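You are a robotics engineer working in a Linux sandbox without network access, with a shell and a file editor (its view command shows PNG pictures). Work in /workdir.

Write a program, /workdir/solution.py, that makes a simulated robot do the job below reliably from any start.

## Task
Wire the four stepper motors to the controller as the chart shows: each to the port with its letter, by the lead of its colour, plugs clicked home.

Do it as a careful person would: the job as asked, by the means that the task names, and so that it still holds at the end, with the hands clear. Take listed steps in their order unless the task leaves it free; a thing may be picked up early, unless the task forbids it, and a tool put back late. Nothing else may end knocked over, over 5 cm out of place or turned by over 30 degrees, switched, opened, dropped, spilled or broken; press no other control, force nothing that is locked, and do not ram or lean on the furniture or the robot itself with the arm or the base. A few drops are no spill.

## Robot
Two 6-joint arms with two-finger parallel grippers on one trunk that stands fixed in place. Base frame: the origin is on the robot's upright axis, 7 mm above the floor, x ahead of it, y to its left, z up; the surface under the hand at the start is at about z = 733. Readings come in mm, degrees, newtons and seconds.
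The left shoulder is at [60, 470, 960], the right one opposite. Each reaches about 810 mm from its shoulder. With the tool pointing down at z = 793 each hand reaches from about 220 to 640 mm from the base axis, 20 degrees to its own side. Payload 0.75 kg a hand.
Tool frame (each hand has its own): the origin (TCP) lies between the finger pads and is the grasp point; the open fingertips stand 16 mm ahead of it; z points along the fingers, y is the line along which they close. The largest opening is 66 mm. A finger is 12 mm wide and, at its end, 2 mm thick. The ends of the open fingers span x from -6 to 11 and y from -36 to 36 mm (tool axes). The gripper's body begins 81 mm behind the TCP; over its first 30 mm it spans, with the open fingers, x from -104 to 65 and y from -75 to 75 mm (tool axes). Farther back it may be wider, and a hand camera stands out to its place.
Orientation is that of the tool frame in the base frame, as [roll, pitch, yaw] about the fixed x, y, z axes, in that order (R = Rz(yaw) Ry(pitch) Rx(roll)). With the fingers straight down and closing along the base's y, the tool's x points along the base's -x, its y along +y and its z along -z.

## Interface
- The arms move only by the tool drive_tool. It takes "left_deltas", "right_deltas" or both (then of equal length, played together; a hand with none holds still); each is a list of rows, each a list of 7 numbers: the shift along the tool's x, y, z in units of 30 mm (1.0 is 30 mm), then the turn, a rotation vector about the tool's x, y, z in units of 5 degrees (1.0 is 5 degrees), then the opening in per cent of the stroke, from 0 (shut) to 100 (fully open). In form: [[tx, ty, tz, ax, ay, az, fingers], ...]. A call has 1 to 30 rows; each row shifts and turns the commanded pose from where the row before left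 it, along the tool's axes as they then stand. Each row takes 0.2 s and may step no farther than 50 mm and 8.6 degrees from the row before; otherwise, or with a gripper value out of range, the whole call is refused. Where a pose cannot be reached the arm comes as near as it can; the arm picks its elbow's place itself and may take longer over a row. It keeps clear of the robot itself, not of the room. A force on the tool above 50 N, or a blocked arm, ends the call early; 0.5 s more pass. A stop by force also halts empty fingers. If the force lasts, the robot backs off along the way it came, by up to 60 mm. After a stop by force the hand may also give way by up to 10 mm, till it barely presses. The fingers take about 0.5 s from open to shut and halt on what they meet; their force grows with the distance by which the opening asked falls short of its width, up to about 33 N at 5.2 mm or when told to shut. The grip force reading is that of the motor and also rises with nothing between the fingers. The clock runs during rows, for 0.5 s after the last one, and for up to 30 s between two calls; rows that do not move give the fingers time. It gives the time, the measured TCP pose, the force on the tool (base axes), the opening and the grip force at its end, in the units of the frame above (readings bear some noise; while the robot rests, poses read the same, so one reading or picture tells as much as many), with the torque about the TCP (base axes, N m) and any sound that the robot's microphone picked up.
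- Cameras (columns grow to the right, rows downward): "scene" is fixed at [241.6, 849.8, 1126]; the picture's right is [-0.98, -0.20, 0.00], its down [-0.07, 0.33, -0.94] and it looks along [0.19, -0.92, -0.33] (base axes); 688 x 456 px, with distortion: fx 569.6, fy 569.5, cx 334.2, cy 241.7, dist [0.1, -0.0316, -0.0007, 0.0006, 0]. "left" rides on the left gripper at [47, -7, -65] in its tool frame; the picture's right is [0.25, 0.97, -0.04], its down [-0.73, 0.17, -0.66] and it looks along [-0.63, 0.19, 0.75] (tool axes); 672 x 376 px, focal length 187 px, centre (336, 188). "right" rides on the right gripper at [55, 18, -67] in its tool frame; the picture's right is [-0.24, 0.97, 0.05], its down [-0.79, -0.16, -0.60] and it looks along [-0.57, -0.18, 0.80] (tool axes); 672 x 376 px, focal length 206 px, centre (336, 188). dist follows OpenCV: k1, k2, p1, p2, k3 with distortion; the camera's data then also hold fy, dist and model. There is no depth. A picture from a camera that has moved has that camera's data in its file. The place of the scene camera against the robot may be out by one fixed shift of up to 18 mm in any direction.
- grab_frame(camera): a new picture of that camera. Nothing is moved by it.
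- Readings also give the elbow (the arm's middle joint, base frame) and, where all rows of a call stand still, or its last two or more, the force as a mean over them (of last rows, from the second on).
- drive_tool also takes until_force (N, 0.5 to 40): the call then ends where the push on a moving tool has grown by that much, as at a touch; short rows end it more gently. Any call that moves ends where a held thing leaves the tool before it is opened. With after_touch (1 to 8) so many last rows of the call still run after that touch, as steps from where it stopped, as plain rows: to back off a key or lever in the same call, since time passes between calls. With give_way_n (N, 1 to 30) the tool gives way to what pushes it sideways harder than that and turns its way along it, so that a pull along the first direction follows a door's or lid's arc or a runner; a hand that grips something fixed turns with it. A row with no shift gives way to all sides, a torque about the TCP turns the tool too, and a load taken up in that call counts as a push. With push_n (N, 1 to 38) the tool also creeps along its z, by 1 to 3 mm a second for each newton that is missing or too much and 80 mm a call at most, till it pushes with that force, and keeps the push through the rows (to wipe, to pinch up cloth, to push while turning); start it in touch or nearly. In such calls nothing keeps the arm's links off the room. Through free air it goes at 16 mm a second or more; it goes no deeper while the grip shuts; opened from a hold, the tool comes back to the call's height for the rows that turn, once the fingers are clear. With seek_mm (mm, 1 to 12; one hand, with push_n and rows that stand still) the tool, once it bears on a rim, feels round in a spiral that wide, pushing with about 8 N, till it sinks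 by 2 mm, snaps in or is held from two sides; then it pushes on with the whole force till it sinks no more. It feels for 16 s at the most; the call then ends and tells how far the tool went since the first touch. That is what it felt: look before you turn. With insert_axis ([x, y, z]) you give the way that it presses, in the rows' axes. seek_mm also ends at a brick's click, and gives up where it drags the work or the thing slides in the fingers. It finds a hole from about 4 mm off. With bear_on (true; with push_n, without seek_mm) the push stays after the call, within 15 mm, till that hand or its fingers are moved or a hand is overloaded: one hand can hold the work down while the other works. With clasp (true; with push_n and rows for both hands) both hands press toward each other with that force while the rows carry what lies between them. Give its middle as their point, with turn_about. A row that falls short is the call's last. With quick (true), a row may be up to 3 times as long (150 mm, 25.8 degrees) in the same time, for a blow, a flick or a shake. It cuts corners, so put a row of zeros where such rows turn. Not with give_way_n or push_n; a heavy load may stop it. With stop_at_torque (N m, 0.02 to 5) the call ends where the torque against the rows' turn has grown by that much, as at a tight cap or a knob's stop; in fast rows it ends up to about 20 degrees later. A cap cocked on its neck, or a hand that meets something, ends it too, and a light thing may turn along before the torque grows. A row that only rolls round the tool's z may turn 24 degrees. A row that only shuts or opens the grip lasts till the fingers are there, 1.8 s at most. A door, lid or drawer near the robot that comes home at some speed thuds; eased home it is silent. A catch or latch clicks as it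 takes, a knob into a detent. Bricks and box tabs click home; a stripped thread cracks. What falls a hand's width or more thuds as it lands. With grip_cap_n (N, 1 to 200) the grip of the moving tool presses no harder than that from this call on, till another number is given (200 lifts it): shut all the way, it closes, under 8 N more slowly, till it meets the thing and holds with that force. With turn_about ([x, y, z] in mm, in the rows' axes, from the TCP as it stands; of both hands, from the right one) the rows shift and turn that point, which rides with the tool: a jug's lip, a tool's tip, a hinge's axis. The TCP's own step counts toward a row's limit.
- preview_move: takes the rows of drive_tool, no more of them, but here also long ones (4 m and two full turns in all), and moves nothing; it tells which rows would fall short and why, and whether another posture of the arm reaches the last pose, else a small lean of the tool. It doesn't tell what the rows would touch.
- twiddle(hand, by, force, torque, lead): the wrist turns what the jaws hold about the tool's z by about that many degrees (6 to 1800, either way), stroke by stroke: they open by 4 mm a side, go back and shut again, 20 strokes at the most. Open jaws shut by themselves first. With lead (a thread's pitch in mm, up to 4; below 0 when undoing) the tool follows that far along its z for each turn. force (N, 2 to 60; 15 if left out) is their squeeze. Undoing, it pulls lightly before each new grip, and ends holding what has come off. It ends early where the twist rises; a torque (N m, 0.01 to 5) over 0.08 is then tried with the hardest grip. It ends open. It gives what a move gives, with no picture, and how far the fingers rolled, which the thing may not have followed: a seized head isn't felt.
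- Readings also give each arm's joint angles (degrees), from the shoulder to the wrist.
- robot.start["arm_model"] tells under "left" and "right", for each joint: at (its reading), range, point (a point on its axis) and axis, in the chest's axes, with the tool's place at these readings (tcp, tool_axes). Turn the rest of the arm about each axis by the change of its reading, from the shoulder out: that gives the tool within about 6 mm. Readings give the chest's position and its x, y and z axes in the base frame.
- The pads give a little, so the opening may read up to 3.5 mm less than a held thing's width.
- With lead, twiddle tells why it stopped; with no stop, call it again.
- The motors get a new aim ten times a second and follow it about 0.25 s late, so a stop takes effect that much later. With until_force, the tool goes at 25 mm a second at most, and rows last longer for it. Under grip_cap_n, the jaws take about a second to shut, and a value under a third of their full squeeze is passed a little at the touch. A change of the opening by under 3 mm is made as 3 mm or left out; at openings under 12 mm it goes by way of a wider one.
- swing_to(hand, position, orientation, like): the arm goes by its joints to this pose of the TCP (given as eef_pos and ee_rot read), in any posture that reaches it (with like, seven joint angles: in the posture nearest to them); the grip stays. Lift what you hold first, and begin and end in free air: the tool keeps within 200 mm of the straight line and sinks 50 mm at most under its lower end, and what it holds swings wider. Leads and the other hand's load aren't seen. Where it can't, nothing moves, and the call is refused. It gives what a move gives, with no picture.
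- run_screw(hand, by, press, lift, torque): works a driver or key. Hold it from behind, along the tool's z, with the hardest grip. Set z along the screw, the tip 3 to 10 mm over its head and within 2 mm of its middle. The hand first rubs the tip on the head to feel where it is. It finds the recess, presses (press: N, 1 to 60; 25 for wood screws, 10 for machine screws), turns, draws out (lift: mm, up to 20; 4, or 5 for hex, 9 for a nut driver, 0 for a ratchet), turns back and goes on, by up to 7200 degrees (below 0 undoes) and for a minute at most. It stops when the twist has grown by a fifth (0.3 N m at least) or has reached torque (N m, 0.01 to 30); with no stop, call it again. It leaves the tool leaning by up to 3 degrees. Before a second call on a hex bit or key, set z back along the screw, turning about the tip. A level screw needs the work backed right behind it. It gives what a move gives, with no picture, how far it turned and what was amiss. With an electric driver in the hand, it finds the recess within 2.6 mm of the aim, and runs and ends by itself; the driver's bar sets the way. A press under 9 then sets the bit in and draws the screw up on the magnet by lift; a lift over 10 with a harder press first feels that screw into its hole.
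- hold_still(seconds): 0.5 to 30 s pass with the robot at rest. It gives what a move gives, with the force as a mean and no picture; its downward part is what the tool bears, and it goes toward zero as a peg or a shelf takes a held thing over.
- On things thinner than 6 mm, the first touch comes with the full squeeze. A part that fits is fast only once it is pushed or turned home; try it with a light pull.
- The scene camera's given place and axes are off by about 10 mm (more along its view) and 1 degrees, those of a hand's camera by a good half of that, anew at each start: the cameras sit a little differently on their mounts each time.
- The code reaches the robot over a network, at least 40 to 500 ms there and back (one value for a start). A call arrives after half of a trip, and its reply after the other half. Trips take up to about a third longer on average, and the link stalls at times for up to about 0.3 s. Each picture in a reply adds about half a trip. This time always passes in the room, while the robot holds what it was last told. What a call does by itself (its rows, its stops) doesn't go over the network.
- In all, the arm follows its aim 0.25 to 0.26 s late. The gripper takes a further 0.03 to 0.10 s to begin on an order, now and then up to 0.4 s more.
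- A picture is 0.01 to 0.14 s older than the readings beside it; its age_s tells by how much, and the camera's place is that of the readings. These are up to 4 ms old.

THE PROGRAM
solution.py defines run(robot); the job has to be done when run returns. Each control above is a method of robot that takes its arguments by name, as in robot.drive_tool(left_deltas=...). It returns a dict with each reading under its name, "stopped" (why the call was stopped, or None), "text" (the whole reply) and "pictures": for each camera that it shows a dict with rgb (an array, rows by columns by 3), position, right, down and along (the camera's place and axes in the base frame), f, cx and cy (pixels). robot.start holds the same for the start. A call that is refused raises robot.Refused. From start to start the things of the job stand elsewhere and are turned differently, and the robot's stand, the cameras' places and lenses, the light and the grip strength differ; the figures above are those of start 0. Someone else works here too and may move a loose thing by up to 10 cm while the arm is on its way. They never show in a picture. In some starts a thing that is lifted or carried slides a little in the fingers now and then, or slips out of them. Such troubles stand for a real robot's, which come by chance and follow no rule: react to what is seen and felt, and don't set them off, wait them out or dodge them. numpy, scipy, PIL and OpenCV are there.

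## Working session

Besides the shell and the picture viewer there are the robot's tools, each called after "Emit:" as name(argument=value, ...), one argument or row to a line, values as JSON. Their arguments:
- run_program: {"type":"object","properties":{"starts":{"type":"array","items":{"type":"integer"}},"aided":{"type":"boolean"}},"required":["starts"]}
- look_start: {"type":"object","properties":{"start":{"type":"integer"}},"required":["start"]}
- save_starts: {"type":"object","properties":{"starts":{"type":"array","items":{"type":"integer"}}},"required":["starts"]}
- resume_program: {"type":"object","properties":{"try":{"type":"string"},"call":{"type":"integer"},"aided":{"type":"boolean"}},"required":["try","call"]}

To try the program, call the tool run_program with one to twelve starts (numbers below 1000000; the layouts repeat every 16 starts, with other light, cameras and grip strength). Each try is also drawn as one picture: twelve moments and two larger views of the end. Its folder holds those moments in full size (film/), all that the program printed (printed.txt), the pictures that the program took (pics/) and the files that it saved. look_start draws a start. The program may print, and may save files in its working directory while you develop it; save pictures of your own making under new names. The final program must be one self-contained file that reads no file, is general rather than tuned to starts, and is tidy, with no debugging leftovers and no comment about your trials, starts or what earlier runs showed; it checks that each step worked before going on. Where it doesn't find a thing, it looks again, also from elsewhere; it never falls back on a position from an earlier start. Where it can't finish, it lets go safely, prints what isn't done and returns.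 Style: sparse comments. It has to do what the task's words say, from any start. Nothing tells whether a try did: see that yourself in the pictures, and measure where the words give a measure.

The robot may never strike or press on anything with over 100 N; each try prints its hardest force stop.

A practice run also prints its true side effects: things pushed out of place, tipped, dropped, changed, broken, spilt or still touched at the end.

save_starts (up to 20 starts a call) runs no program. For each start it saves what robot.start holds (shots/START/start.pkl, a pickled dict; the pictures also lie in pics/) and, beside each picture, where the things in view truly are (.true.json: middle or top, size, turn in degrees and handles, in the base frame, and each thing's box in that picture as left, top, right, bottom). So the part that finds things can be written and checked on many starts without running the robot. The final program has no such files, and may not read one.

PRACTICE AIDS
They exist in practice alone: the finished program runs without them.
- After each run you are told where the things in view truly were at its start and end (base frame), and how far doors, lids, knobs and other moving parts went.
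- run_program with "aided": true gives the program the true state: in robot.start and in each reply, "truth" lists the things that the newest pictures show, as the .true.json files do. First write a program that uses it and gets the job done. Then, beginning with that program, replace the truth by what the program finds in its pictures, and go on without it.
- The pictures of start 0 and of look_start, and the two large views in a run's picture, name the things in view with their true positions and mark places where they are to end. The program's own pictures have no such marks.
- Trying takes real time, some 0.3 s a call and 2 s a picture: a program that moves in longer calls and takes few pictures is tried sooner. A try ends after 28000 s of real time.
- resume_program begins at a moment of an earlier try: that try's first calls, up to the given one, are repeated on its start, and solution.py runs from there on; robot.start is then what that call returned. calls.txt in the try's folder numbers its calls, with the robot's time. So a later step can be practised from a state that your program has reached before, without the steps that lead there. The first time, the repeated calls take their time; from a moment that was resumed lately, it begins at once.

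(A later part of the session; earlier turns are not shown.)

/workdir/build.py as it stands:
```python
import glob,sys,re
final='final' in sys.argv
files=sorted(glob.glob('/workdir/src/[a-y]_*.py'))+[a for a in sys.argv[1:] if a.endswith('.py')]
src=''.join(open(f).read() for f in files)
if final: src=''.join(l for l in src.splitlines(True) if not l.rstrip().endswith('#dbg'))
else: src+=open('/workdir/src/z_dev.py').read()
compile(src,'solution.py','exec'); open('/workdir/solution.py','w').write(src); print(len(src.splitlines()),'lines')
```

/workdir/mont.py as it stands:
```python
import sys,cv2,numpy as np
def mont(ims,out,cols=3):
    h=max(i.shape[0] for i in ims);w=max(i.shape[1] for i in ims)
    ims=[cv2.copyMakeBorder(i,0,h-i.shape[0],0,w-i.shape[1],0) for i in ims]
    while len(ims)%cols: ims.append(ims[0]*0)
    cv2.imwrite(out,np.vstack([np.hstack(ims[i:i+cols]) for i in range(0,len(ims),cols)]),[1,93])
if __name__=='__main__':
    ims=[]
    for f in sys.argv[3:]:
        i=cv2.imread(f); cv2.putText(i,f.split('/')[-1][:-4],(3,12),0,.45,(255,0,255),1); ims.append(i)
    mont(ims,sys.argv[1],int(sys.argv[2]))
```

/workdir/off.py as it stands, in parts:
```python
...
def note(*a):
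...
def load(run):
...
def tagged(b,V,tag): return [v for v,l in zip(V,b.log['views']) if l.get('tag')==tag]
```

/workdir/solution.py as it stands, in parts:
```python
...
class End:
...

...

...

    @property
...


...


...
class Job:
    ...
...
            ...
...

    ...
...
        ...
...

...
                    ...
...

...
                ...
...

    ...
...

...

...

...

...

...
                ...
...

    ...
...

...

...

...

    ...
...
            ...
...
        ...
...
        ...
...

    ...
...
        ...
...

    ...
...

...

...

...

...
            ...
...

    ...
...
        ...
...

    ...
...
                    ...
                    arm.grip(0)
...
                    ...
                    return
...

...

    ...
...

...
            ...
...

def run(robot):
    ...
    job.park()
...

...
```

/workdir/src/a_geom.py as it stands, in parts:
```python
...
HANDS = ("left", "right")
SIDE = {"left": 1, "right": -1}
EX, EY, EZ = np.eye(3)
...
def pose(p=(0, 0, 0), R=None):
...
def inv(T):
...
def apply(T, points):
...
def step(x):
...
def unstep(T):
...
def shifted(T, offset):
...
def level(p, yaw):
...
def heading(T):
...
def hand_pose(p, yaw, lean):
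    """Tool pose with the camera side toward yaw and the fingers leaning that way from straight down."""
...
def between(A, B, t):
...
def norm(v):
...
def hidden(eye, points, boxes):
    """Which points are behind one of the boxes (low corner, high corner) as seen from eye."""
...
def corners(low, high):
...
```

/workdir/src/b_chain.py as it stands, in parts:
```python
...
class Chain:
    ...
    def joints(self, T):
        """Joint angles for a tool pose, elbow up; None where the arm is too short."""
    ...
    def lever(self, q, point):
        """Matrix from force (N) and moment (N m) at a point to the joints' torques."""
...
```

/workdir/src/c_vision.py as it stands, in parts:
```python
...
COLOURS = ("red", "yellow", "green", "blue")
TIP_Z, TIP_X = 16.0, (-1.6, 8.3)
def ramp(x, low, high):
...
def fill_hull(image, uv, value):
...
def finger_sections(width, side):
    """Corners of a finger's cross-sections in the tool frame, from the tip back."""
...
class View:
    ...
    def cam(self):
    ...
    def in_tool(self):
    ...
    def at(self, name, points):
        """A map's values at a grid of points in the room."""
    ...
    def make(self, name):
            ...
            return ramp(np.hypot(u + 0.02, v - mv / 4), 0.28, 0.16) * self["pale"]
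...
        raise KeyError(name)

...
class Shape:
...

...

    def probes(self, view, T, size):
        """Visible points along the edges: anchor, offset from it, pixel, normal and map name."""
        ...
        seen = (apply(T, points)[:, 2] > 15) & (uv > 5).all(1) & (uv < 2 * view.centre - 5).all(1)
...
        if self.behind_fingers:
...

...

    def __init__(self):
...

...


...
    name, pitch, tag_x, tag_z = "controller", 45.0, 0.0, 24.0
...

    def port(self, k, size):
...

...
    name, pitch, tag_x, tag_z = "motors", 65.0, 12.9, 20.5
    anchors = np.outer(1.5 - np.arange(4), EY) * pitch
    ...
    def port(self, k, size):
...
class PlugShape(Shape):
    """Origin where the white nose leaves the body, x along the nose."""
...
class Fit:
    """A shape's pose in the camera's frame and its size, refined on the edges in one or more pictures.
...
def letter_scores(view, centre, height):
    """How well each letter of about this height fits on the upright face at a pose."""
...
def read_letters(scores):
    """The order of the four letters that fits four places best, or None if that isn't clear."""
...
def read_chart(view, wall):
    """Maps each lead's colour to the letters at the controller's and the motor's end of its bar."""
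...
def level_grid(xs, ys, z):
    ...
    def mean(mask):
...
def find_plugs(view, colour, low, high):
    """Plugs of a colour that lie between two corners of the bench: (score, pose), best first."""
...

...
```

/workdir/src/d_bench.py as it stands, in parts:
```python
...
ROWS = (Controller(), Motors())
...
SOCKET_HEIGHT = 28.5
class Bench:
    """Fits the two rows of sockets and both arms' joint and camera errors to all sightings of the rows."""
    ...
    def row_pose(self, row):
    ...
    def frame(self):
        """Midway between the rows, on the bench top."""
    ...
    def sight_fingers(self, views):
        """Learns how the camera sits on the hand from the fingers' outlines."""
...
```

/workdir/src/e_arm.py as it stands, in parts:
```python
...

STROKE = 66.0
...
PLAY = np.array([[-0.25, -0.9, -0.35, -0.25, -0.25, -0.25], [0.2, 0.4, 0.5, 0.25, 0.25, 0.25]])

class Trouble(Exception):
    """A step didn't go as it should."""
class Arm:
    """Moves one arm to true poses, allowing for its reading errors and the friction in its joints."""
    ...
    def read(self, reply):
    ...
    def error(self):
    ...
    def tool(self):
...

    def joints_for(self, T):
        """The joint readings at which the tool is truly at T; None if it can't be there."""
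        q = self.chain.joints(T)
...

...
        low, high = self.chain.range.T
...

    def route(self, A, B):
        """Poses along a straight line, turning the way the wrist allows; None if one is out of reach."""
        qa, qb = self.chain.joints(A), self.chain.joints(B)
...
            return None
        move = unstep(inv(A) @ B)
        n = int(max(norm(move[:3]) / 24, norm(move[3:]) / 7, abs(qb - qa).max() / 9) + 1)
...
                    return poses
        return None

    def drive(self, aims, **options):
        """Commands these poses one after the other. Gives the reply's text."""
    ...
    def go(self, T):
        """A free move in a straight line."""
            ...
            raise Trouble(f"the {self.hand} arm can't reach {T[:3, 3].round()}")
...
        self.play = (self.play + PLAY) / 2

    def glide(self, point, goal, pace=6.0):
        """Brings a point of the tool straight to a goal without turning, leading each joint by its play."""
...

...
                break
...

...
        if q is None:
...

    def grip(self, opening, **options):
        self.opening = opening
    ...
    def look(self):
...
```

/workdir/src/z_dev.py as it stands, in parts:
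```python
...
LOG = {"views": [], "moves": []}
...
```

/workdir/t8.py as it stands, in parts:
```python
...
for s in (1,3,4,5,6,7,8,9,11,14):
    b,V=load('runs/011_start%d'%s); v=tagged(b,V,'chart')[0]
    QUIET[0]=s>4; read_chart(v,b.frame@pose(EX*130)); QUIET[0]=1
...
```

View /workdir/v/m.jpg

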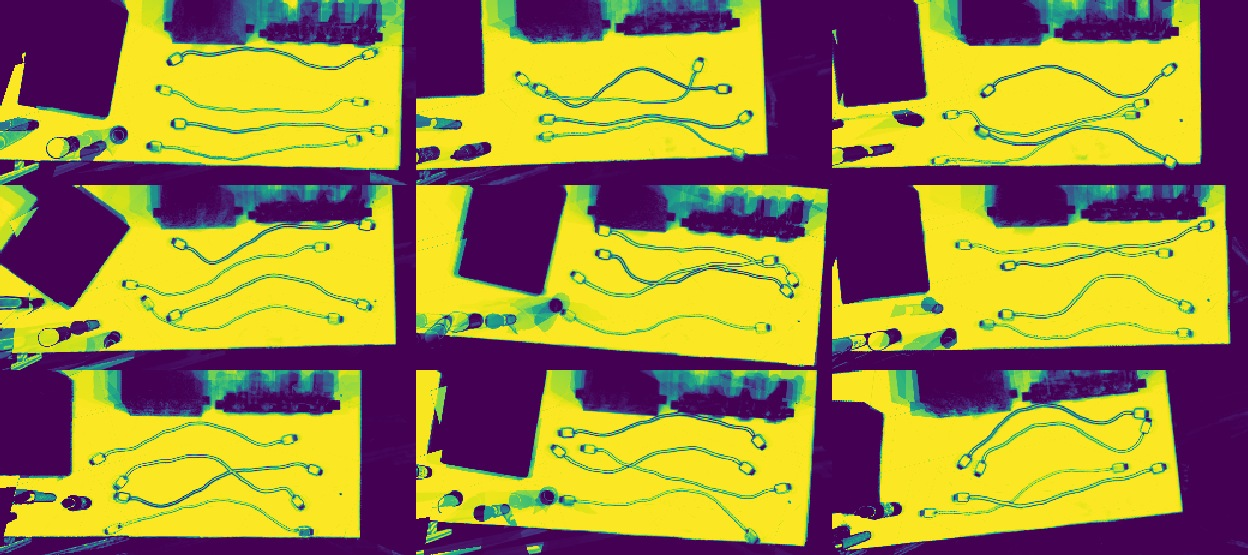

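```bash
cd /workdir && python3 - <<'EOF'
s=open('src/e_arm.py').read()
old=s[s.index("    def joints_for(self, T):"):s.index("    def drive(self, aims")]
new='''    def joints_for(self, T):
        """The joint readings at which the tool is truly at T; None if it can't be there."""
        q = self.chain.joints(T)
        return None if q is None else q - self.error[:6] - self.error[6:12] * self.chain.weight(q)

    def reaches(self, T, margin=4):
        """Whether a pose keeps off the joints' limits, the straight elbow and the straight wrist."""
        q = self.joints_for(T)
        low, high = self.chain.range.T
        return q is not None and min(*(q - low), *(high - q), q[4] - 6, (q[2] - self.chain.crank) / 4) > margin

    def route(self, A, B):
        """Poses along a straight line, turning the way the wrist allows; None if one is out of reach."""
        qa, qb = self.chain.joints(A), self.chain.joints(B)
        if qa is None or qb is None:
            return None
        move = unstep(inv(A) @ B)
        n = int(max(norm(move[:3]) / 24, norm(move[3:]) / 7, abs(qb - qa).max() / 9) + 1)
        parts = np.arange(1, n + 1) / n
        direct = [between(A, B, t) for t in parts]
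        by_joints = [pose(T[:3, 3], self.chain.tool(qa + t * (qb - qa))[:3, :3]) for t, T in zip(parts, direct)]
        for poses in (direct, by_joints):
            if all(self.reaches(T, 1.5) for T in poses):
                if abs(np.diff([qa, *map(self.chain.joints, poses)], axis=0)).max() < 40:
                    return poses
        return None

'''
s=s.replace(old,new)
old=s[s.index("        joints = [self.chain.joints(T) for T in poses]\n"):s.index("        self.play = (self.play + PLAY) / 2")]
s=s.replace(old,"        self.drive([self.chain.tool(self.joints_for(T) + PLAY.mean(0)) for T in poses])\n")
old=s[s.index("    def settle(self"):s.index("    def grip(self")]
new='''    def creep(self, point, frame, short):
        """Advances a point of the tool along a frame's x axis in small steps, steering onto that axis."""
        for _ in range(14):
            x, *aside = apply(inv(frame) @ self.tool, point)
            if x > -short:
                break
            steer = np.clip(-0.7 * np.array(aside), -1, 1)
            self.drive([shifted(self.aim, frame[:3, :3] @ np.r_[min(2.2, 0.7 - short - x), steer])])

    def press(self, T, point, force, lag):
        """Bends the soft joints so that, resting at T, the tool's point exerts this force and no other."""
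        q = self.joints_for(T)
        if q is None:
            raise Trouble(f"the {self.hand} arm is at the end of its reach")
        torque = self.chain.lever(q, apply(T, point))[:, :3] @ force
        aim = self.chain.tool(q + lag + np.degrees(torque / STIFFNESS))
        n = int(norm(aim[:3, 3] - self.aim[:3, 3]) / 5 + 1)
        return self.drive([between(self.aim, aim, (k + 1) / n) for k in range(n)])

'''
s=s.replace(old,new).replace("STROKE = 66.0\n","STROKE = 66.0\nSTIFFNESS = np.array([55, 230, 210, 80, 150, 10.0])\n")
open('src/e_arm.py','w').write(s)

s=open('src/c_vision.py').read()
s=s.replace('''        seen &= ~hidden(eye, points, [a + size * np.array(box) for a in self.anchors for box in self.solids])''',
'''        seen &= ~hidden(eye, points, self.boxes(size))''')
s=s.replace('''    def probes(self, view, T, size):''','''    def boxes(self, size):
        return [anchor + size * np.array(box) for anchor in self.anchors for box in self.solids]

    def probes(self, view, T, size):''')
s=s.replace('''class Controller(Shape):
    """Origin between the ports on their face, x into them, z up."""
    name, pitch, tag_x, tag_z = "controller", 45.0, 0.0, 24.0
''','''class Row(Shape):
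    """Four sockets; the origin lies between them on their face, x into them, z up."""

    def __init__(self):
        self.taken = set()

    def boxes(self, size):
        plugs = [self.port(k, size) + size * np.array(box) for k in self.taken for box in PlugShape.solids]
        return super().boxes(size) + [box + [[-1], [1]] for box in plugs]


class Controller(Row):
    name, pitch, tag_x, tag_z = "controller", 45.0, 0.0, 24.0
    solids = (((1, -93, -30), (90, 93, 39)),)
''')
s=s.replace('''class Motors(Shape):
    """Origin between the sockets on their face, x into them, z up."""
''','''class Motors(Row):
''')
s=s.replace('''        if name == "mat":
            return lit * ramp(np.hypot(0.8 * (u - mu + 0.02), v - mv), 0.17, 0.11)
''','''        if name == "flat":
            mat = lit * ramp(np.hypot(0.8 * (u - mu + 0.02), v - mv), 0.17, 0.11)
            shade = np.percentile(np.r_[self["grey"][mat * self["clear"] > 0.9], 100], 70)
            return np.max([mat * ramp(self["grey"], 1.5 * shade, 1.25 * shade), *(self[c] for c in COLOURS)], 0)
''')
s+='''

def fit_plug(view, colour, guess, spread):
    """A plug's pose in the room, refined from a guess; None if it isn't there."""
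    size, shape = view.arm.bench.size, PlugShape(colour)
    fit = Fit([(view, shape)], inv(view.cam) @ guess, size, [*spread, 1e-4], (6, 4, 3, 2, 1.5))
    top = apply(view.cam @ fit.T, level_grid(np.arange(-22.0, -3), np.arange(-5.0, 6), 7) * size)
    note("  plug", fit.count, fit.share, view.at(colour, top).mean(), unstep(inv(guess) @ view.cam @ fit.T))  #dbg
    LOG["views"][-1].setdefault("plugs", []).append((colour, guess, spread, view.cam @ fit.T, view.arm.bench.x.copy()))  #dbg
    return view.cam @ fit.T if fit.share > 0.55 and view.at(colour, top).mean() > 0.45 else None
'''
open('src/c_vision.py','w').write(s)
EOF
cat > src/f_ground.py <<'EOF'


# ---------------------------------------------------------------- what stands in the hand's way

def skin(near, far, spacing=7):
    """Points all over the sides of a prism between two outlines."""
    def fill(a, b):
        return np.linspace(a, b, int(norm(a - b).max() / spacing) + 2)

    near, far = np.array(near, float), np.array(far, float)
    return np.concatenate([fill(fill(near[k - 1], near[k]), fill(far[k - 1], far[k])).reshape(-1, 3)
                           for k in range(len(near))])


def hand_points(opening):
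    parts = []
    for side in (1, -1):
        sections = [s[[0, 1, 3, 2]] for s in finger_sections(opening, side)]
        parts += [skin(near, far, 5) for near, far in zip(sections, sections[1:])]
    for half, outline in ((62, ((-30, -81), (30, -81), (30, -150), (-30, -150))),
                          (30, ((30, -56), (72, -56), (72, -110), (30, -110))),
                          (23, ((-102, -94), (-60, -78), (-30, -110), (-113, -116)))):
        parts.append(skin(*([(x, y, z) for x, z in outline] for y in (half, -half))))
    return np.concatenate(parts)


class Ground:
    """Heights over the bench: the rows by their shapes, and anything else that isn't mat or lead as tall."""
    mm, tall, trunk_x = 3.0, 120.0, 140.0
    xs, ys = np.arange(0, 720, mm), np.arange(-560, 680, mm)

    def __init__(self, bench, views):
        self.bench = bench
        grid = level_grid(self.xs, self.ys, bench.height + 3)
        votes = total = 0
        for view in views:
            sight = view.cam[:3, 3] - grid
            weight = view.at("clear", grid) * (sight[..., 2] / norm(sight)) ** 4
            votes, total = votes + weight * view.at("flat", grid), total + weight
        flat = cv2.medianBlur(np.float32(votes / (total + 1e-4)), 5) > 0.45
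        _, labels, stats, _ = cv2.connectedComponentsWithStats(np.uint8(flat))
        top = np.zeros(flat.shape, np.uint8)
        fill_hull(top, np.argwhere(labels == 1 + stats[1:, 4].argmax())[:, ::-1], 1)
        self.inland = cv2.distanceTransform(top, cv2.DIST_L2, 5) * self.mm
        local = apply(inv(bench.frame), grid)
        by_rows = (local[..., 0] > -18) & (local[..., 1] < 250) & (local[..., 1] > -310)
        things = np.uint8(~flat & (self.inland > 6) & ~by_rows)
        things = cv2.dilate(cv2.erode(things, self.disc(2)), self.disc(3))
        heights = np.float32(np.where((things > 0) | (grid[..., 0] < self.trunk_x), self.tall, -20))
        heights[local[..., 0] > 115] = 1000
        for row in ROWS:
            for box in sorted(row.boxes(bench.size), key=lambda box: box[1, 2]):
                points = apply(bench.row_pose(row), corners(*box))
                fill_hull(heights, self.cells(points), float(points[:, 2].max() - bench.height + 3))
        self.heights = cv2.dilate(heights, self.disc(1))

    @staticmethod
    def disc(radius):
        return cv2.getStructuringElement(cv2.MORPH_ELLIPSE, (2 * radius + 1,) * 2)

    def cells(self, points):
        return (points[..., :2] - [self.xs[0], self.ys[0]]) / self.mm

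    def value(self, image, points):
        c, r = np.clip(np.round(self.cells(points)), 0, [len(self.xs) - 1, len(self.ys) - 1]).astype(int).T
        return image[r, c]

    def clear(self, poses, points):
        for T in poses:
            p = apply(T, points)
            if (p[:, 2] - self.bench.height < self.value(self.heights, p)).any():
                return False
        return True
EOF
cat > src/g_job.py <<'EOF'


# ---------------------------------------------------------------- the job

PINCH = np.array([3.35, 0, 13])
OPEN, NOSE, STAND_OFF, TRAVEL = 27.0, 9.0, 22.0, 150.0
LYING, HELD, SEATED = (4, 4, 1.5, 1, 1, 10), (4, 0.7, 2, 1.5, 1.5, 2), (3, 0.7, 0.4, 1, 1, 1.5)
STUDY = [(-75, 230, 125, -25, 50), (-100, 200, 135, -50, 40), (-70, 170, 150, 0, 20), (-110, 170, 150, 90, 30),
         (-100, 140, 135, 55, 35), (-95, 70, 125, 20, 45), (-90, 130, 110, 0, 50)]
PROBES = [(0, 0), (0, 0), (0, 1.8), (0, -1.8), (1.8, 0), (-1.8, 0), (0, 3.5), (0, -3.5)]


class End:
    """One end of a lead, and the socket that it belongs in."""

    def __init__(self, colour, row, letter, k):
        self.colour, self.row, self.letter, self.k = colour, row, letter, k
        self.place, self.other, self.tries = None, None, 0

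    def __str__(self):
        return f"{self.colour} lead to {self.letter} of the {self.row.name}"

    @property
    def home(self):
        return self.k in self.row.taken


def hold(lean, flip=0, back=15):
    """A plug's pose in the tool frame when it is pinched by its sides."""
    return pose(PINCH) @ inv(hand_pose((-back, 0, 1.5), flip, lean))


def raised(T, plug, up, back=0):
    return shifted(T, EZ * up - plug[:3, 0] * back)


class Job:
    def __init__(self, robot):
        self.bench = Bench()
        self.arms = [Arm(robot, hand, self.bench) for hand in HANDS]
        self.arm, self.ends, self.ground = None, [], None
        self.hand = hand_points(OPEN)
        for row in ROWS:
            row.taken.clear()

    # ---- getting about

    def park(self):
        if self.arm:
            self.travel(hand_pose((280, self.arm.side * 380, 1000), self.arm.side * 70, 10))
            self.arm = None

    def use(self, arm):
        if arm is not self.arm:
            self.park()
            self.arm = arm

    def travel(self, T):
        """Moves the empty hand to a pose, crossing the bench above everything on it."""
        arm, top = self.arm, self.bench.height + TRAVEL
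        if norm(arm.tool[:2, 3] - T[:2, 3]) < 20 and norm(unstep(inv(arm.tool) @ T)[3:]) < 20:
            return arm.go(T)
        up, over = (shifted(X, EZ * max(top - X[2, 3], 0)) for X in (arm.tool, T))
        if up[2, 3] > arm.tool[2, 3] + 8:
            arm.go(up)
        if arm.route(arm.tool, over) is None:
            arm.go(hand_pose((340, arm.side * 230, 940), arm.side * 90, 10))
        arm.go(over)
        if over[2, 3] > T[2, 3]:
            arm.go(T)

    def view_from(self, T):
        if not self.arm.reaches(T):
            return None
        self.travel(T)
        return self.arm.look()

    def nearer_first(self, point):
        return sorted(self.arms, key=lambda arm: norm(point - arm.chain.shoulder))

    # ---- looking the bench over

    def study(self, arm):
        """Views both rows from many postures, to learn where they are and how the arm's readings err."""
        bench, side, views = self.bench, arm.side, []
        self.use(arm)
        for x, y, z, lean in ((400, 110, 880, 60), (350, 60, 880, 65), (440, 170, 880, 55), (330, 150, 930, 55)):
            arm.go(hand_pose((x, side * y, z), 0, lean))
            views.append(arm.look())
            if all([bench.sight(views[-1], row, rough=True) for row in ROWS]):
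                break
        if not bench.seen >= {arm, *ROWS}:
            raise Trouble("the controller and the motors weren't found")
        for n, (x, y, z, yaw, lean) in enumerate(STUDY):
            T = hand_pose((bench.frame[0, 3] + x, side * y, bench.height + z), side * yaw, lean)
            if arm.reaches(T) and arm.route(arm.tool, T):
                arm.go(T)
                views.append(arm.look())
                for row in ROWS:
                    bench.sight(views[-1], row, rough=n < 2)
        bench.sight_fingers(views)
        note(arm.error, bench.x[-10:], bench.height)  #dbg
        arm.opening = OPEN
        return views

    def read_row(self, row):
        for x, y, z in ((-110, 0, 110), (-140, 30, 110), (-80, -30, 100), (-170, 0, 130)):
            T = self.bench.row_pose(row) @ hand_pose((x, y, z), 0, 60)
            if self.arm.reaches(T):
                self.arm.go(T)
                view = self.arm.look()
                self.bench.sight(view, row)
                tag = pose(np.array([row.tag_x, 0, row.tag_z]) * self.bench.size)
                letters = read_letters([letter_scores(view, self.bench.socket(row, k) @ tag, 14.5) for k in range(4)])
                if letters:
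                    return letters
        raise Trouble(f"the letters on the {row.name} can't be read")

    def read_wall(self):
        for x, y, z, lean in ((-190, -50, 190, 102), (-230, -60, 170, 105), (-150, -70, 210, 100), (-210, -110, 220, 95)):
            view = self.view_from(self.bench.frame @ hand_pose((x, y, z), 0, lean))
            chart = view and read_chart(view, self.bench.frame @ pose(EX * 130))
            if chart:
                return chart
        raise Trouble("the chart can't be read")

    def scan(self, arm, shift=0):
        self.use(arm)
        spots = ((320, 90, 0), (450, 260, 0), (300, 290, 0), (340, 390, 70))[:3 + (arm.side > 0)]
        views = [self.view_from(hand_pose((x + shift, arm.side * y, self.bench.height + 185), arm.side * yaw, 15))
                 for x, y, yaw in spots]
        return [view for view in views if view]

    def survey(self):
        left, right = self.arms
        for self.arm in self.arms:
            self.park()
        views = self.study(right)
        letters = [None, self.read_row(ROWS[1])]
        chart = self.read_wall()
        scans = self.scan(right)
        views += self.study(left)
        letters[0] = self.read_row(ROWS[0])
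        scans += self.scan(left)
        self.ground = Ground(self.bench, views + scans)
        LOG["ground"] = self.ground.heights  #dbg
        for colour, pair in chart.items():
            a, b = (End(colour, row, letter, order.index(letter)) for row, letter, order in zip(ROWS, pair, letters))
            a.other, b.other = b, a
            self.ends += [a, b]
        self.allot(scans)

    # ---- finding the plugs

    def loose_plugs(self, view, end, centre, reach):
        """Plugs of this lead that lie near a point, leaving out the ones in sockets."""
        eye = view.cam[:3, 3]
        plugs = find_plugs(view, end.colour, centre - reach, centre + reach)
        for seated in (end, end.other):
            if seated.home:
                ray = apply(self.bench.socket(seated.row, seated.k), -13 * EX) - eye
                plugs = [(s, P) for s, P in plugs if norm(np.cross(apply(P, -13 * EX) - eye, ray)) > 20 * norm(ray)]
        return [(score - norm(P[:2, 3] - eye[:2]) / 1500, P) for score, P in plugs]

    def allot(self, views):
        """Gives each open end one of its lead's plugs, the left one to the socket on the left."""
        for first in self.ends[::2]:
            ends = [end for end in (first, first.other) if not end.home]
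            if not ends:
                continue
            places = []
            found = [plug for view in views for plug in self.loose_plugs(view, first, view.cam[:3, 3], 300)]
            for _, P in sorted(found, key=lambda plug: -plug[0]):
                if all(norm(P[:3, 3] - Q[:3, 3]) > 35 for Q in places):
                    places.append(P)
            places = (places + [None, None])[:len(ends)]

            def way(order):
                return sum(norm(P[:3, 3] - self.bench.socket(end.row, end.k)[:3, 3]) ** 2
                           for end, P in zip(ends, order) if P is not None)

            for end, P in zip(ends, min(itertools.permutations(places), key=way)):
                end.place = P
                note(str(end), None if P is None else (P[:3, 3], round(heading(P))))  #dbg

    def spot(self, view, end):
        """Finds an end's plug near where it was last seen."""
        plugs = [P for _, P in self.loose_plugs(view, end, end.place[:3, 3], 135)]
        if end.other.place is not None and not end.other.home:
            plugs = [P for P in plugs if norm(P[:3, 3] - end.other.place[:3, 3]) > norm(P[:3, 3] - end.place[:3, 3]) / 2]
        for P in sorted(plugs, key=lambda P: norm(P[:3, 3] - end.place[:3, 3])):
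            P = fit_plug(view, end.colour, P, LYING)
            if P is not None:
                end.place = level(P[:3, 3], heading(P))
                return True
        return False

    def peek(self, end):
        """Looks down on an end's plug, and searches the bench for it if it has gone."""
        for shift in (0, 50, -40, None):
            if end.place is not None:
                p = np.r_[end.place[:2, 3], self.bench.height + TRAVEL]
                self.use(self.nearer_first(p)[0])
                for yaw in (20, 75):
                    view = self.view_from(level(p, self.arm.side * yaw) @ hand_pose((-70, 0, 0), 0, 25))
                    if view and self.spot(view, end):
                        return view
            if shift is not None:
                arms = sorted(self.arms, key=lambda arm: arm is not self.arm)
                self.allot([view for arm in arms for view in self.scan(arm, shift)])
        raise Trouble("its plug wasn't found")

    # ---- planning

    def path(self, arm, H, start, goal):
        """Tool poses that carry a plug, held as H, from start to goal without touching anything."""
        A, B = start @ inv(H), goal @ inv(H)
        if not (arm.reaches(A) and arm.reaches(B) and self.ground.clear([A, B], self.hand)):
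            return None
        if abs((arm.joints_for(A) - arm.joints_for(B))[[3, 5]].sum()) > 215:
            return None
        laden = np.r_[self.hand, apply(H, corners((-30, -9, -9), (NOSE, 9, 7)))]
        for up, back in ((45, 15), (45, 60), (80, 25), (80, 70), (135, 45)):
            stops = [A, raised(A, start, up, back), raised(B, goal, max(up + start[2, 3] - goal[2, 3], 20), 10), B]
            legs = [arm.route(a, b) for a, b in zip(stops, stops[1:])]
            if all(legs) and arm.reaches(shifted(stops[1], EZ * (TRAVEL - up))):
                if self.ground.clear(legs[0] + legs[2], self.hand) and self.ground.clear(legs[1], laden):
                    return stops
        return None

    def plan_plugging(self, end, start):
        """An arm, a hold and a path that take a plug from start into its socket."""
        socket = self.bench.socket(end.row, end.k)
        for arm, lean in itertools.product(self.nearer_first(start[:3, 3]), (40, 34, 45, 28)):
            H = hold(lean)
            if arm.reaches(socket @ pose(EX * 10) @ inv(H)):
                stops = self.path(arm, H, start, socket @ pose(-EX * (NOSE + STAND_OFF)))
                if stops:
                    return arm, H, stops
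        return None

    def resting_places(self, end):
        """Free places on the mat from which a plug can be taken to its socket, best first."""
        others = [e.place[:3, 3] for e in self.ends if e is not end and not e.home and e.place is not None]
        socket = self.bench.socket(end.row, end.k)
        for x, y, yaw in itertools.product((-110, -150, -80), (0, -50, 50, -100, 100), (0, 35, -35)):
            P = socket @ level((x, y, 7 - SOCKET_HEIGHT), yaw)
            if all(norm(P[:3, 3] - p) > 60 for p in others) and self.plan_plugging(end, P):
                yield P

    def plan_moving(self, end):
        """An arm, a hold and a path that lay a plug down at a better place."""
        holds = [(arm, hold(lean, flip, 13)) for lean in (25, 10, 40, -5, -20) for flip in (0, 180)
                 for arm in self.nearer_first(end.place[:3, 3])]
        holds = [(arm, H) for arm, H in holds
                 if arm.reaches(end.place @ inv(H)) and self.ground.clear([end.place @ inv(H)], self.hand)]
        for goal in self.resting_places(end) if holds else ():
            for arm, H in holds:
                stops = self.path(arm, H, end.place, goal)
                if stops:
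                    return arm, H, stops
        return None

    # ---- handling a plug

    def pick(self, end, H, over):
        """Pinches an end's plug and lifts it. Gives its pose in the tool frame."""
        arm, planned = self.arm, end.place
        arm.opening = OPEN
        self.travel(over)
        for up in (24, 0):
            if not self.spot(arm.look(), end):
                raise Trouble("its plug has gone")
            moved = unstep(inv(planned) @ end.place)
            if norm(moved[:3]) > 12 or norm(moved[3:]) > 20:
                raise Trouble("its plug has moved")
            T = shifted(end.place @ inv(H), EZ * up)
            if up:
                arm.go(shifted(T, EZ * 8))
                arm.glide(PINCH, apply(T, PINCH))
            else:
                arm.glide(PINCH, apply(T, PINCH) + EZ * 13)
                arm.glide(PINCH, apply(T, PINCH) + EZ * 4)
                arm.glide(PINCH, apply(T, PINCH))
        P = fit_plug(arm.look(), end.colour, end.place, LYING)
        if P is None or abs(apply(inv(P) @ arm.tool, PINCH) - apply(inv(H), PINCH)).max() > 5:
            raise Trouble("its plug isn't between the fingers")
        note("pinch at", apply(inv(P) @ arm.tool, PINCH), "plug z", P[2, 3] - self.bench.height, "miss", apply(arm.tool, PINCH) - apply(T, PINCH))  #dbg
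        x, _, z, _, pitch, _ = unstep(inv(H) @ inv(arm.tool) @ level(P[:3, 3], heading(P)))
        arm.grip(0)
        note("width", arm.width, arm.width / self.bench.size)  #dbg
        if not self.holding():
            raise Trouble("the fingers didn't close on the plug's sides")
        arm.go(over)
        return H @ step([x, 0, z, 0, pitch, 0])

    def holding(self):
        return abs(self.arm.width - 17 * self.bench.size) < 1.7

    def see_held(self, view, end, H):
        P = fit_plug(view, end.colour, self.arm.tool @ H, HELD) if self.holding() else None
        if P is None:
            raise Trouble("its plug slipped")
        return inv(self.arm.tool) @ P

    def see_socket(self, view, end):
        fit = self.bench.sight(view, end.row)
        socket = self.bench.socket(end.row, end.k)
        return pose(apply(view.cam @ fit.T, end.row.port(end.k, fit.size)), socket[:3, :3]) if fit else socket

    def push_home(self, socket, tip):
        """Pushes harder and harder while the nose sinks into the socket. True if it clicks home."""
        arm = self.arm
        T, lag = arm.tool, arm.chain.joints(arm.aim) - arm.q

        def depth():
            return apply(inv(socket) @ arm.tool, tip)[0]

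        def push(force):
            rest = shifted(T, socket[:3, 0] * (depth() - apply(inv(socket) @ T, tip)[0]))
            text = arm.press(rest, tip, socket[:3, 0] * force, lag)
            note("  push", force, apply(inv(socket) @ arm.tool, tip), arm.force)  #dbg
            return "snap" in text or "click" in text

        clicked = False
        for force in range(4, 44, 4):
            clicked = push(force)
            if clicked or norm(arm.force) > 42 or force >= 12 and depth() < 2:
                break
        return push(-4) or clicked

    def insert(self, end, H):
        arm, correction = self.arm, np.zeros(3)
        nose = EX * NOSE * self.bench.size
        for y, z in PROBES:
            socket = self.bench.socket(end.row, end.k)
            arm.go(socket @ pose(-nose - EX * STAND_OFF) @ inv(H))
            arm.glide(apply(H, nose), apply(socket, (-13, y, z)), pace=3)
            view = arm.look()
            socket = self.see_socket(view, end) @ pose((0, y, z))
            H = self.see_held(view, end, H)
            tip = apply(H, nose) + correction
            arm.creep(tip, socket, 1.2)
            note("probe", y, z, apply(inv(socket) @ arm.tool, tip), unstep(inv(socket) @ arm.tool @ H)[3:], arm.q)  #dbg
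            if self.push_home(socket, tip):
                return
            sight = tip - view.in_tool[:3, 3]
            sunk = apply(inv(socket) @ arm.tool, tip)[0]
            if sunk < 2 and not correction.any():
                slope = max(socket[:3, 0] @ arm.tool[:3, :3] @ sight / norm(sight), 0.3)
                correction = sight / norm(sight) * np.clip(-sunk / slope, -3, 3)
            arm.glide(tip, apply(socket, -EX * 14), pace=3)
        raise Trouble("its plug wouldn't go in")

    def seated(self, view, end):
        socket = self.see_socket(view, end)
        P = fit_plug(view, end.colour, socket, SEATED)
        return P is not None and (inv(socket) @ P)[0, 3] > -1.6

    def let_go(self):
        arm = self.arm
        arm.grip(OPEN)
        arm.go(shifted(arm.tool, EZ * 25 - arm.tool[:3, 2] * 20))

    def plug_in(self, end, arm, H, stops):
        self.use(arm)
        H = self.pick(end, H, stops[1])
        end.place = stops[2] @ H
        arm.go(stops[2])
        self.insert(end, H)
        end.row.taken.add(end.k)
        self.let_go()
        if not self.seated(arm.look(), end):
            note("NOT SEATED")  #dbg

    def move(self, end, arm, H, stops):
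        self.use(arm)
        H = self.pick(end, H, stops[1])
        end.place = stops[3] @ H
        arm.go(stops[2])
        arm.glide(PINCH, apply(stops[3], PINCH) + EZ)
        self.let_go()

    def drag(self, end, view):
        """Draws a plug out of a tight spot by its cord."""
        bench, plug = self.bench, apply(end.place, -13 * EX)
        grid = level_grid(*(np.arange(c - 350, c + 350, 1.5) for c in plug[:2]), bench.height + 2)
        cord = grid[view.at(end.colour, grid) > 0.3]
        local = apply(inv(bench.frame), plug)
        out = np.clip(local, (-220, -220, -99), (-150, 220, 99)) - local - EX
        hand, tips = hand_points(18), pose((-PINCH[0], 0, -TIP_Z))
        for distance in range(45, 350, 12):
            piece = cord[abs(norm(cord - plug) - distance) < 9]
            if len(piece) < 12:
                continue
            centre = piece.mean(0)
            _, spread, axes = np.linalg.svd((piece - centre) / np.sqrt(len(piece)), full_matrices=False)
            if spread[1] > 2.2 or spread[0] > 9:
                continue
            goal = apply(inv(bench.frame), centre) + out / norm(out) * (80 + distance / 2)
            goal = apply(bench.frame, np.clip(goal, (-260, -280, 14), (-90, 280, 14)))
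            yaw = np.degrees(np.arctan2(axes[0, 1], axes[0, 0]))
            for arm, flip in itertools.product(self.nearer_first(centre), (0, 180)):
                A, B = (hand_pose(p, yaw + flip, 0) @ tips for p in (centre, goal))
                stops = [shifted(A, EZ * TRAVEL), shifted(A, EZ * 15), B]
                legs = [arm.route(a, b) for a, b in zip(stops, stops[1:])]
                if arm.reaches(A) and all(legs) and self.ground.clear([A] + legs[1], hand):
                    note("drag", distance, centre, goal, arm.hand)  #dbg
                    self.use(arm)
                    arm.opening = 18
                    self.travel(shifted(A, EZ * 25))
                    for up in (10, 2, -3):
                        arm.glide(PINCH, apply(A, PINCH) + EZ * up)
                    arm.grip(0)
                    note("cord width", arm.width)  #dbg
                    arm.go(stops[1])
                    arm.go(B)
                    self.let_go()
                    return
        raise Trouble("its plug is out of the hand's reach")

    def lay_down(self, end):
        """Gets rid of whatever the hand holds, gently, and lifts the hand."""
        arm = self.arm
        if arm.opening == 0 and arm.width > 8:
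            p = apply(inv(self.bench.frame) @ arm.tool, PINCH)
            if p[2] > 16:
                arm.go(shifted(arm.tool, self.bench.frame[:3, 0] * min(-90 - p[0], 0)))
                arm.glide(PINCH, np.r_[apply(arm.tool, PINCH)[:2], self.bench.height + 11])
                end.place = pose(apply(arm.tool, PINCH))
        self.let_go()

    def work_on(self, end):
        view = self.peek(end)
        note("WORK", str(end), end.place[:3, 3], heading(end.place))  #dbg
        plan = self.plan_plugging(end, end.place)
        if plan:
            return self.plug_in(end, *plan)
        plan = self.plan_moving(end)
        note("MOVE" if plan else "DRAG")  #dbg
        return self.move(end, *plan) if plan else self.drag(end, view)

    def urgency(self, end):
        """Plugs at the bench's edge come first; those that gave trouble wait."""
        if end.place is None:
            return -500
        inland = self.ground.value(self.ground.inland, end.place[:3, 3])
        near = self.nearer_first(end.place[:3, 3])[0] is self.arm
        return -min(inland, 45) + 5 * near + 10 * end.other.home - 100 * (end.tries // 3)

    def wire(self):
        while True:
            open_ends = [end for end in self.ends if not end.home and end.tries < 9]
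            if not open_ends:
                return
            end = max(open_ends, key=self.urgency)
            end.tries += 1
            try:
                self.work_on(end)
            except Trouble as trouble:
                print(f"{end}: {trouble}")
                note("TROUBLE", trouble)  #dbg
                self.lay_down(end)


def run(robot):
    job = Job(robot)
    job.survey()
    job.wire()
    job.park()
    print("Not done:", [str(end) for end in job.ends if not end.home])
EOF
python3 build.py
```

```text
1457 lines
```

Emit:
run_program(
  starts=[1,0],
  aided=true,
)

```text
start 1: the program crashed; ended at 0 s after 0 calls; force stops 0; side effects: none; picture: runs/012_start1/film.png
truly, at the start (base frame, mm): green motor lead middle [278.0, -13.0, 750.0]; green motor plug middle [290.0, 233.0, 754.0], turned -5.0 degrees; green motor plug middle [308.0, -260.0, 754.0], turned -166.0 degrees; yellow motor lead middle [337.0, -75.0, 750.0]; yellow motor plug middle [346.0, 174.0, 754.0], turned -2.0 degrees; yellow motor plug middle [331.0, -324.0, 754.0], turned 178.0 degrees; blue motor lead middle [388.0, -32.0, 750.0]; blue motor plug middle [429.0, 209.0, 754.0], turned -15.0 degrees; blue motor plug middle [403.0, -275.0, 754.0], turned 174.0 degrees; red motor lead middle [515.0, -58.0, 750.0]; red motor plug middle [505.0, 184.0, 754.0], turned 29.0 degrees; red motor plug middle [520.0, -298.0, 754.0], turned -160.0 degrees; dropper bottle middle [320.0, 321.0, 802.0], turned -91.0 degrees; dusting brush middle [291.0, 369.0, 803.0], turned -77.0 degrees; grease pot middle [294.0, 441.0, 781.0], turned -85.0 degrees
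truly, at the end (base frame, mm): green motor lead middle [278.0, -13.0, 750.0]; green motor plug middle [290.0, 233.0, 754.0], turned -5.0 degrees; green motor plug middle [308.0, -260.0, 754.0], turned -166.0 degrees; yellow motor lead middle [337.0, -75.0, 750.0]; yellow motor plug middle [346.0, 174.0, 754.0], turned -2.0 degrees; yellow motor plug middle [331.0, -324.0, 754.0], turned 178.0 degrees; blue motor lead middle [388.0, -32.0, 750.0]; blue motor plug middle [429.0, 209.0, 754.0], turned -15.0 degrees; blue motor plug middle [403.0, -275.0, 754.0], turned 174.0 degrees; red motor lead middle [515.0, -58.0, 750.0]; red motor plug middle [505.0, 184.0, 754.0], turned 29.0 degrees; red motor plug middle [520.0, -298.0, 754.0], turned -160.0 degrees; dropper bottle middle [320.0, 321.0, 802.0], turned -91.0 degrees; dusting brush middle [291.0, 369.0, 803.0], turned -77.0 degrees; grease pot middle [294.0, 441.0, 781.0], turned -85.0 degrees
Traceback (most recent call last):
  File "solution.py", line 1452, in run
    _run(robot)
    ~~~~^^^^^^^
  File "solution.py", line 1424, in run
    job = Job(robot)
  File "solution.py", line 999, in __init__
    self.hand = hand_points(OPEN)
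                ~~~~~~~~~~~^^^^^^
  File "solution.py", line 903, in hand_points
    parts += [skin(near, far, 5) for near, far in zip(sections, sections[1:])]
              ~~~~^^^^^^^^^^^^^^
  File "solution.py", line 895, in skin
    return np.concatenate([fill(fill(near[k - 1], near[k]), fill(far[k - 1], far[k])).reshape(-1, 3)
                           ~~~~^^^^^^^^^^^^^^^^^^^^^^^^^^^^^^^^^^^^^^^^^^^^^^^^^^^^^^
  File "solution.py", line 892, in fill
    return np.linspace(a, b, int(norm(a - b).max() / spacing) + 2)
                                      ~~^~~
ValueError: operands could not be broadcast together with shapes (3,3) (9,3) 
Traceback (most recent call last):
  File "solution.py", line 1452, in run
    _run(robot)
    ~~~~^^^^^^^
  File "solution.py", line 1424, in run
    job = Job(robot)
  File "solution.py", line 999, in __init__
    self.hand = hand_points(OPEN)
                ~~~~~~~~~~~^^^^^^
  File "solution.py", line 903, in hand_points
    parts += [skin(near, far, 5) for near, far in zip(sections, sections[1:])]
              ~~~~^^^^^^^^^^^^^^
  File "solution.py", line 895, in skin
    return np.concatenate([fill(fill(near[k - 1], near[k]), fill(far[k - 1], far[k])).reshape(-1, 3)
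                           ~~~~^^^^^^^^^^^^^^^^^^^^^^^^^^^^^^^^^^^^^^^^^^^^^^^^^^^^^^
  File "solution.py", line 892, in fill
    return np.linspace(a, b, int(norm(a - b).max() / spacing) + 2)
                                      ~~^~~
ValueError: operands could not be broadcast together with shapes (3,3) (9,3)

start 0: the program crashed; ended at 0 s after 0 calls; force stops 0; side effects: none; picture: runs/012_start0/film.png
truly, at the start (base frame, mm): green motor lead middle [355.0, 122.0, 736.0]; green motor plug middle [395.0, 367.0, 740.0], turned 1.0 degrees; green motor plug middle [267.0, -108.0, 740.0], turned 153.0 degrees; yellow motor lead middle [334.0, 35.0, 736.0]; yellow motor plug middle [280.0, 275.0, 740.0], turned -3.0 degrees; yellow motor plug middle [380.0, -208.0, 740.0], turned -166.0 degrees; blue motor lead middle [499.0, 138.0, 736.0]; blue motor plug middle [482.0, 373.0, 740.0], turned 14.0 degrees; blue motor plug middle [440.0, -77.0, 740.0], turned 128.0 degrees; red motor lead middle [510.0, 123.0, 736.0]; red motor plug middle [422.0, 347.0, 740.0], turned 33.0 degrees; red motor plug middle [500.0, -114.0, 740.0], turned 163.0 degrees; dropper bottle middle [259.0, 430.0, 786.0], turned -122.0 degrees; dusting brush middle [327.0, 485.0, 788.0], turned -133.0 degrees
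truly, at the end (base frame, mm): green motor lead middle [355.0, 122.0, 736.0]; green motor plug middle [395.0, 367.0, 740.0], turned 1.0 degrees; green motor plug middle [267.0, -108.0, 740.0], turned 153.0 degrees; yellow motor lead middle [334.0, 35.0, 736.0]; yellow motor plug middle [280.0, 275.0, 740.0], turned -3.0 degrees; yellow motor plug middle [380.0, -208.0, 740.0], turned -166.0 degrees; blue motor lead middle [499.0, 138.0, 736.0]; blue motor plug middle [482.0, 373.0, 740.0], turned 14.0 degrees; blue motor plug middle [440.0, -77.0, 740.0], turned 128.0 degrees; red motor lead middle [510.0, 123.0, 736.0]; red motor plug middle [422.0, 347.0, 740.0], turned 33.0 degrees; red motor plug middle [500.0, -114.0, 740.0], turned 163.0 degrees; dropper bottle middle [259.0, 430.0, 786.0], turned -122.0 degrees; dusting brush middle [327.0, 485.0, 788.0], turned -133.0 degrees
Traceback (most recent call last):
  File "solution.py", line 1452, in run
    _run(robot)
    ~~~~^^^^^^^
  File "solution.py", line 1424, in run
    job = Job(robot)
  File "solution.py", line 999, in __init__
    self.hand = hand_points(OPEN)
                ~~~~~~~~~~~^^^^^^
  File "solution.py", line 903, in hand_points
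    parts += [skin(near, far, 5) for near, far in zip(sections, sections[1:])]
              ~~~~^^^^^^^^^^^^^^
  File "solution.py", line 895, in skin
    return np.concatenate([fill(fill(near[k - 1], near[k]), fill(far[k - 1], far[k])).reshape(-1, 3)
                           ~~~~^^^^^^^^^^^^^^^^^^^^^^^^^^^^^^^^^^^^^^^^^^^^^^^^^^^^^^
  File "solution.py", line 892, in fill
    return np.linspace(a, b, int(norm(a - b).max() / spacing) + 2)
                                      ~~^~~
ValueError: operands could not be broadcast together with shapes (3,3) (9,3) 
Traceback (most recent call last):
  File "solution.py", line 1452, in run
    _run(robot)
    ~~~~^^^^^^^
  File "solution.py", line 1424, in run
    job = Job(robot)
  File "solution.py", line 999, in __init__
    self.hand = hand_points(OPEN)
                ~~~~~~~~~~~^^^^^^
  File "solution.py", line 903, in hand_points
    parts += [skin(near, far, 5) for near, far in zip(sections, sections[1:])]
              ~~~~^^^^^^^^^^^^^^
  File "solution.py", line 895, in skin
    return np.concatenate([fill(fill(near[k - 1], near[k]), fill(far[k - 1], far[k])).reshape(-1, 3)
                           ~~~~^^^^^^^^^^^^^^^^^^^^^^^^^^^^^^^^^^^^^^^^^^^^^^^^^^^^^^
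  File "solution.py", line 892, in fill
    return np.linspace(a, b, int(norm(a - b).max() / spacing) + 2)
                                      ~~^~~
ValueError: operands could not be broadcast together with shapes (3,3) (9,3)
```

```bash
cd /workdir && python3 - <<'EOF'
s=open('src/f_ground.py').read()
old=s[s.index("    def fill(a, b):"):s.index("def hand_points")]
new='''    def fill(a, b):
        return np.linspace(a, b, int(norm(a - b).max() / spacing) + 2)

    rings = fill(np.array(near, float), np.array(far, float))
    return np.concatenate([fill(ring[k - 1], ring[k])[1:] for ring in rings for k in range(len(ring))])


'''
open('src/f_ground.py','w').write(s.replace(old,new))
EOF
wc -l src/*.py | tr '\n' ' '
cat >> off.py <<'EOF'
LOG={'views':[{}]}
def offline_job(run):
    b,V=load(run); j=Job.__new__(Job); j.bench=b; j.arms=[]; j.hand=hand_points(OPEN); j.ends=[]; j.arm=None
    for h in HANDS:
        a=Arm.__new__(Arm); a.hand=h;a.side=SIDE[h];a.bench=b;a.chain=b.arms[h].chain; j.arms.append(a)
    return j,b,V
EOF
cat > t9.py <<'EOF'
from off import *
ims=[]
for s in (1,3,4,5,6,7,8,9,11,14):
    j,b,V=offline_job('runs/011_start%d'%s); sc=tagged(b,V,'scan'); t=time.time()
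    j.ground=Ground(b,tagged(b,V,'cal')+sc)
    for c,l in zip(COLOURS,'XYZE'):
        e=[End(c,r,l,o.index(l)) for r,o in zip(ROWS,('XYZE','ZXEY'))]; e[0].other,e[1].other=e[::-1]; j.ends+=e
    j.allot(sc); out=''
    for e in j.ends:
        if e.place is None: out+=' NONE'; continue
        p=j.plan_plugging(e,e.place); k=''
        if not p: p=j.plan_moving(e); k='MOVE-'
        out+=' | '+e.colour[0]+(' %s%s%.0f/%.0f'%(k,p[0].hand[0],np.degrees(np.arccos(-p[2][0][2,2])),p[2][1][2,3]-p[2][0][2,3]) if p else ' DRAG')
    print(s,'%.1fs'%(time.time()-t),out)
    ims.append(np.ascontiguousarray(cv2.applyColorMap(np.uint8(np.clip(j.ground.heights+20+10*(j.ground.inland>0),0,170)*1.5),cv2.COLORMAP_VIRIDIS).transpose(1,0,2)[::-1,::-1][:190]))
mont(ims[:9],'v/m.jpg',3); print(len(j.hand))
EOF
python3 t9.py
```

```text
   95 src/a_geom.py    62 src/b_chain.py   477 src/c_vision.py   102 src/d_bench.py   148 src/e_arm.py    72 src/f_ground.py   471 src/g_job.py    29 src/z_dev.py  1456 total 1 3.8s  | r MOVE-l20/45 | r DRAG | y l40/45 | y r40/45 | g DRAG | g MOVE-r10/45 | b l40/45 | b r40/45
3 4.4s  | r l40/45 | r DRAG | y l40/45 | y r40/45 | g l40/45 | g MOVE-r25/45 | b l40/45 | b r40/45
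4 3.4s  | r MOVE-l10/45 | r r40/45 | y l40/45 | y r40/45 | g l40/45 | g MOVE-r25/45 | b l40/45 | b r40/45
5 4.3s  | r DRAG | r MOVE-r20/135 | y l40/45 | y r40/45 | g MOVE-l10/45 | g r40/45 | b l40/45 | b MOVE-r10/45
6 3.3s  | r MOVE-l25/45 | r r40/45 | y l40/45 | y r40/45 | g l40/45 | g r40/45 | b DRAG | b MOVE-r10/45
7 5.1s  | r l28/45 | r MOVE-r10/45 | y l40/45 | y r40/45 | g l40/45 | g r40/45 | b l28/45 | b r28/45
8 3.3s  | r l40/45 | r r28/45 | y l40/45 | y r34/45 | g l40/45 | g MOVE-r25/45 | b l40/45 | b MOVE-r10/45
9 3.4s  | r MOVE-l10/45 | r MOVE-r10/45 | y l40/45 | y r28/45 | g l40/45 | g r40/45 | b l40/45 | b r40/45
11 4.1s  | r MOVE-l10/45 | r DRAG | y l40/45 | y r40/45 | g l40/45 | g MOVE-r20/45 | b MOVE-l10/45 | b r40/45
14 3.7s  | r l40/45 | r MOVE-r10/45 | y l40/45 | y r40/45 | g l40/45 | g r40/45 | b l40/45 | b r40/45
2642
```

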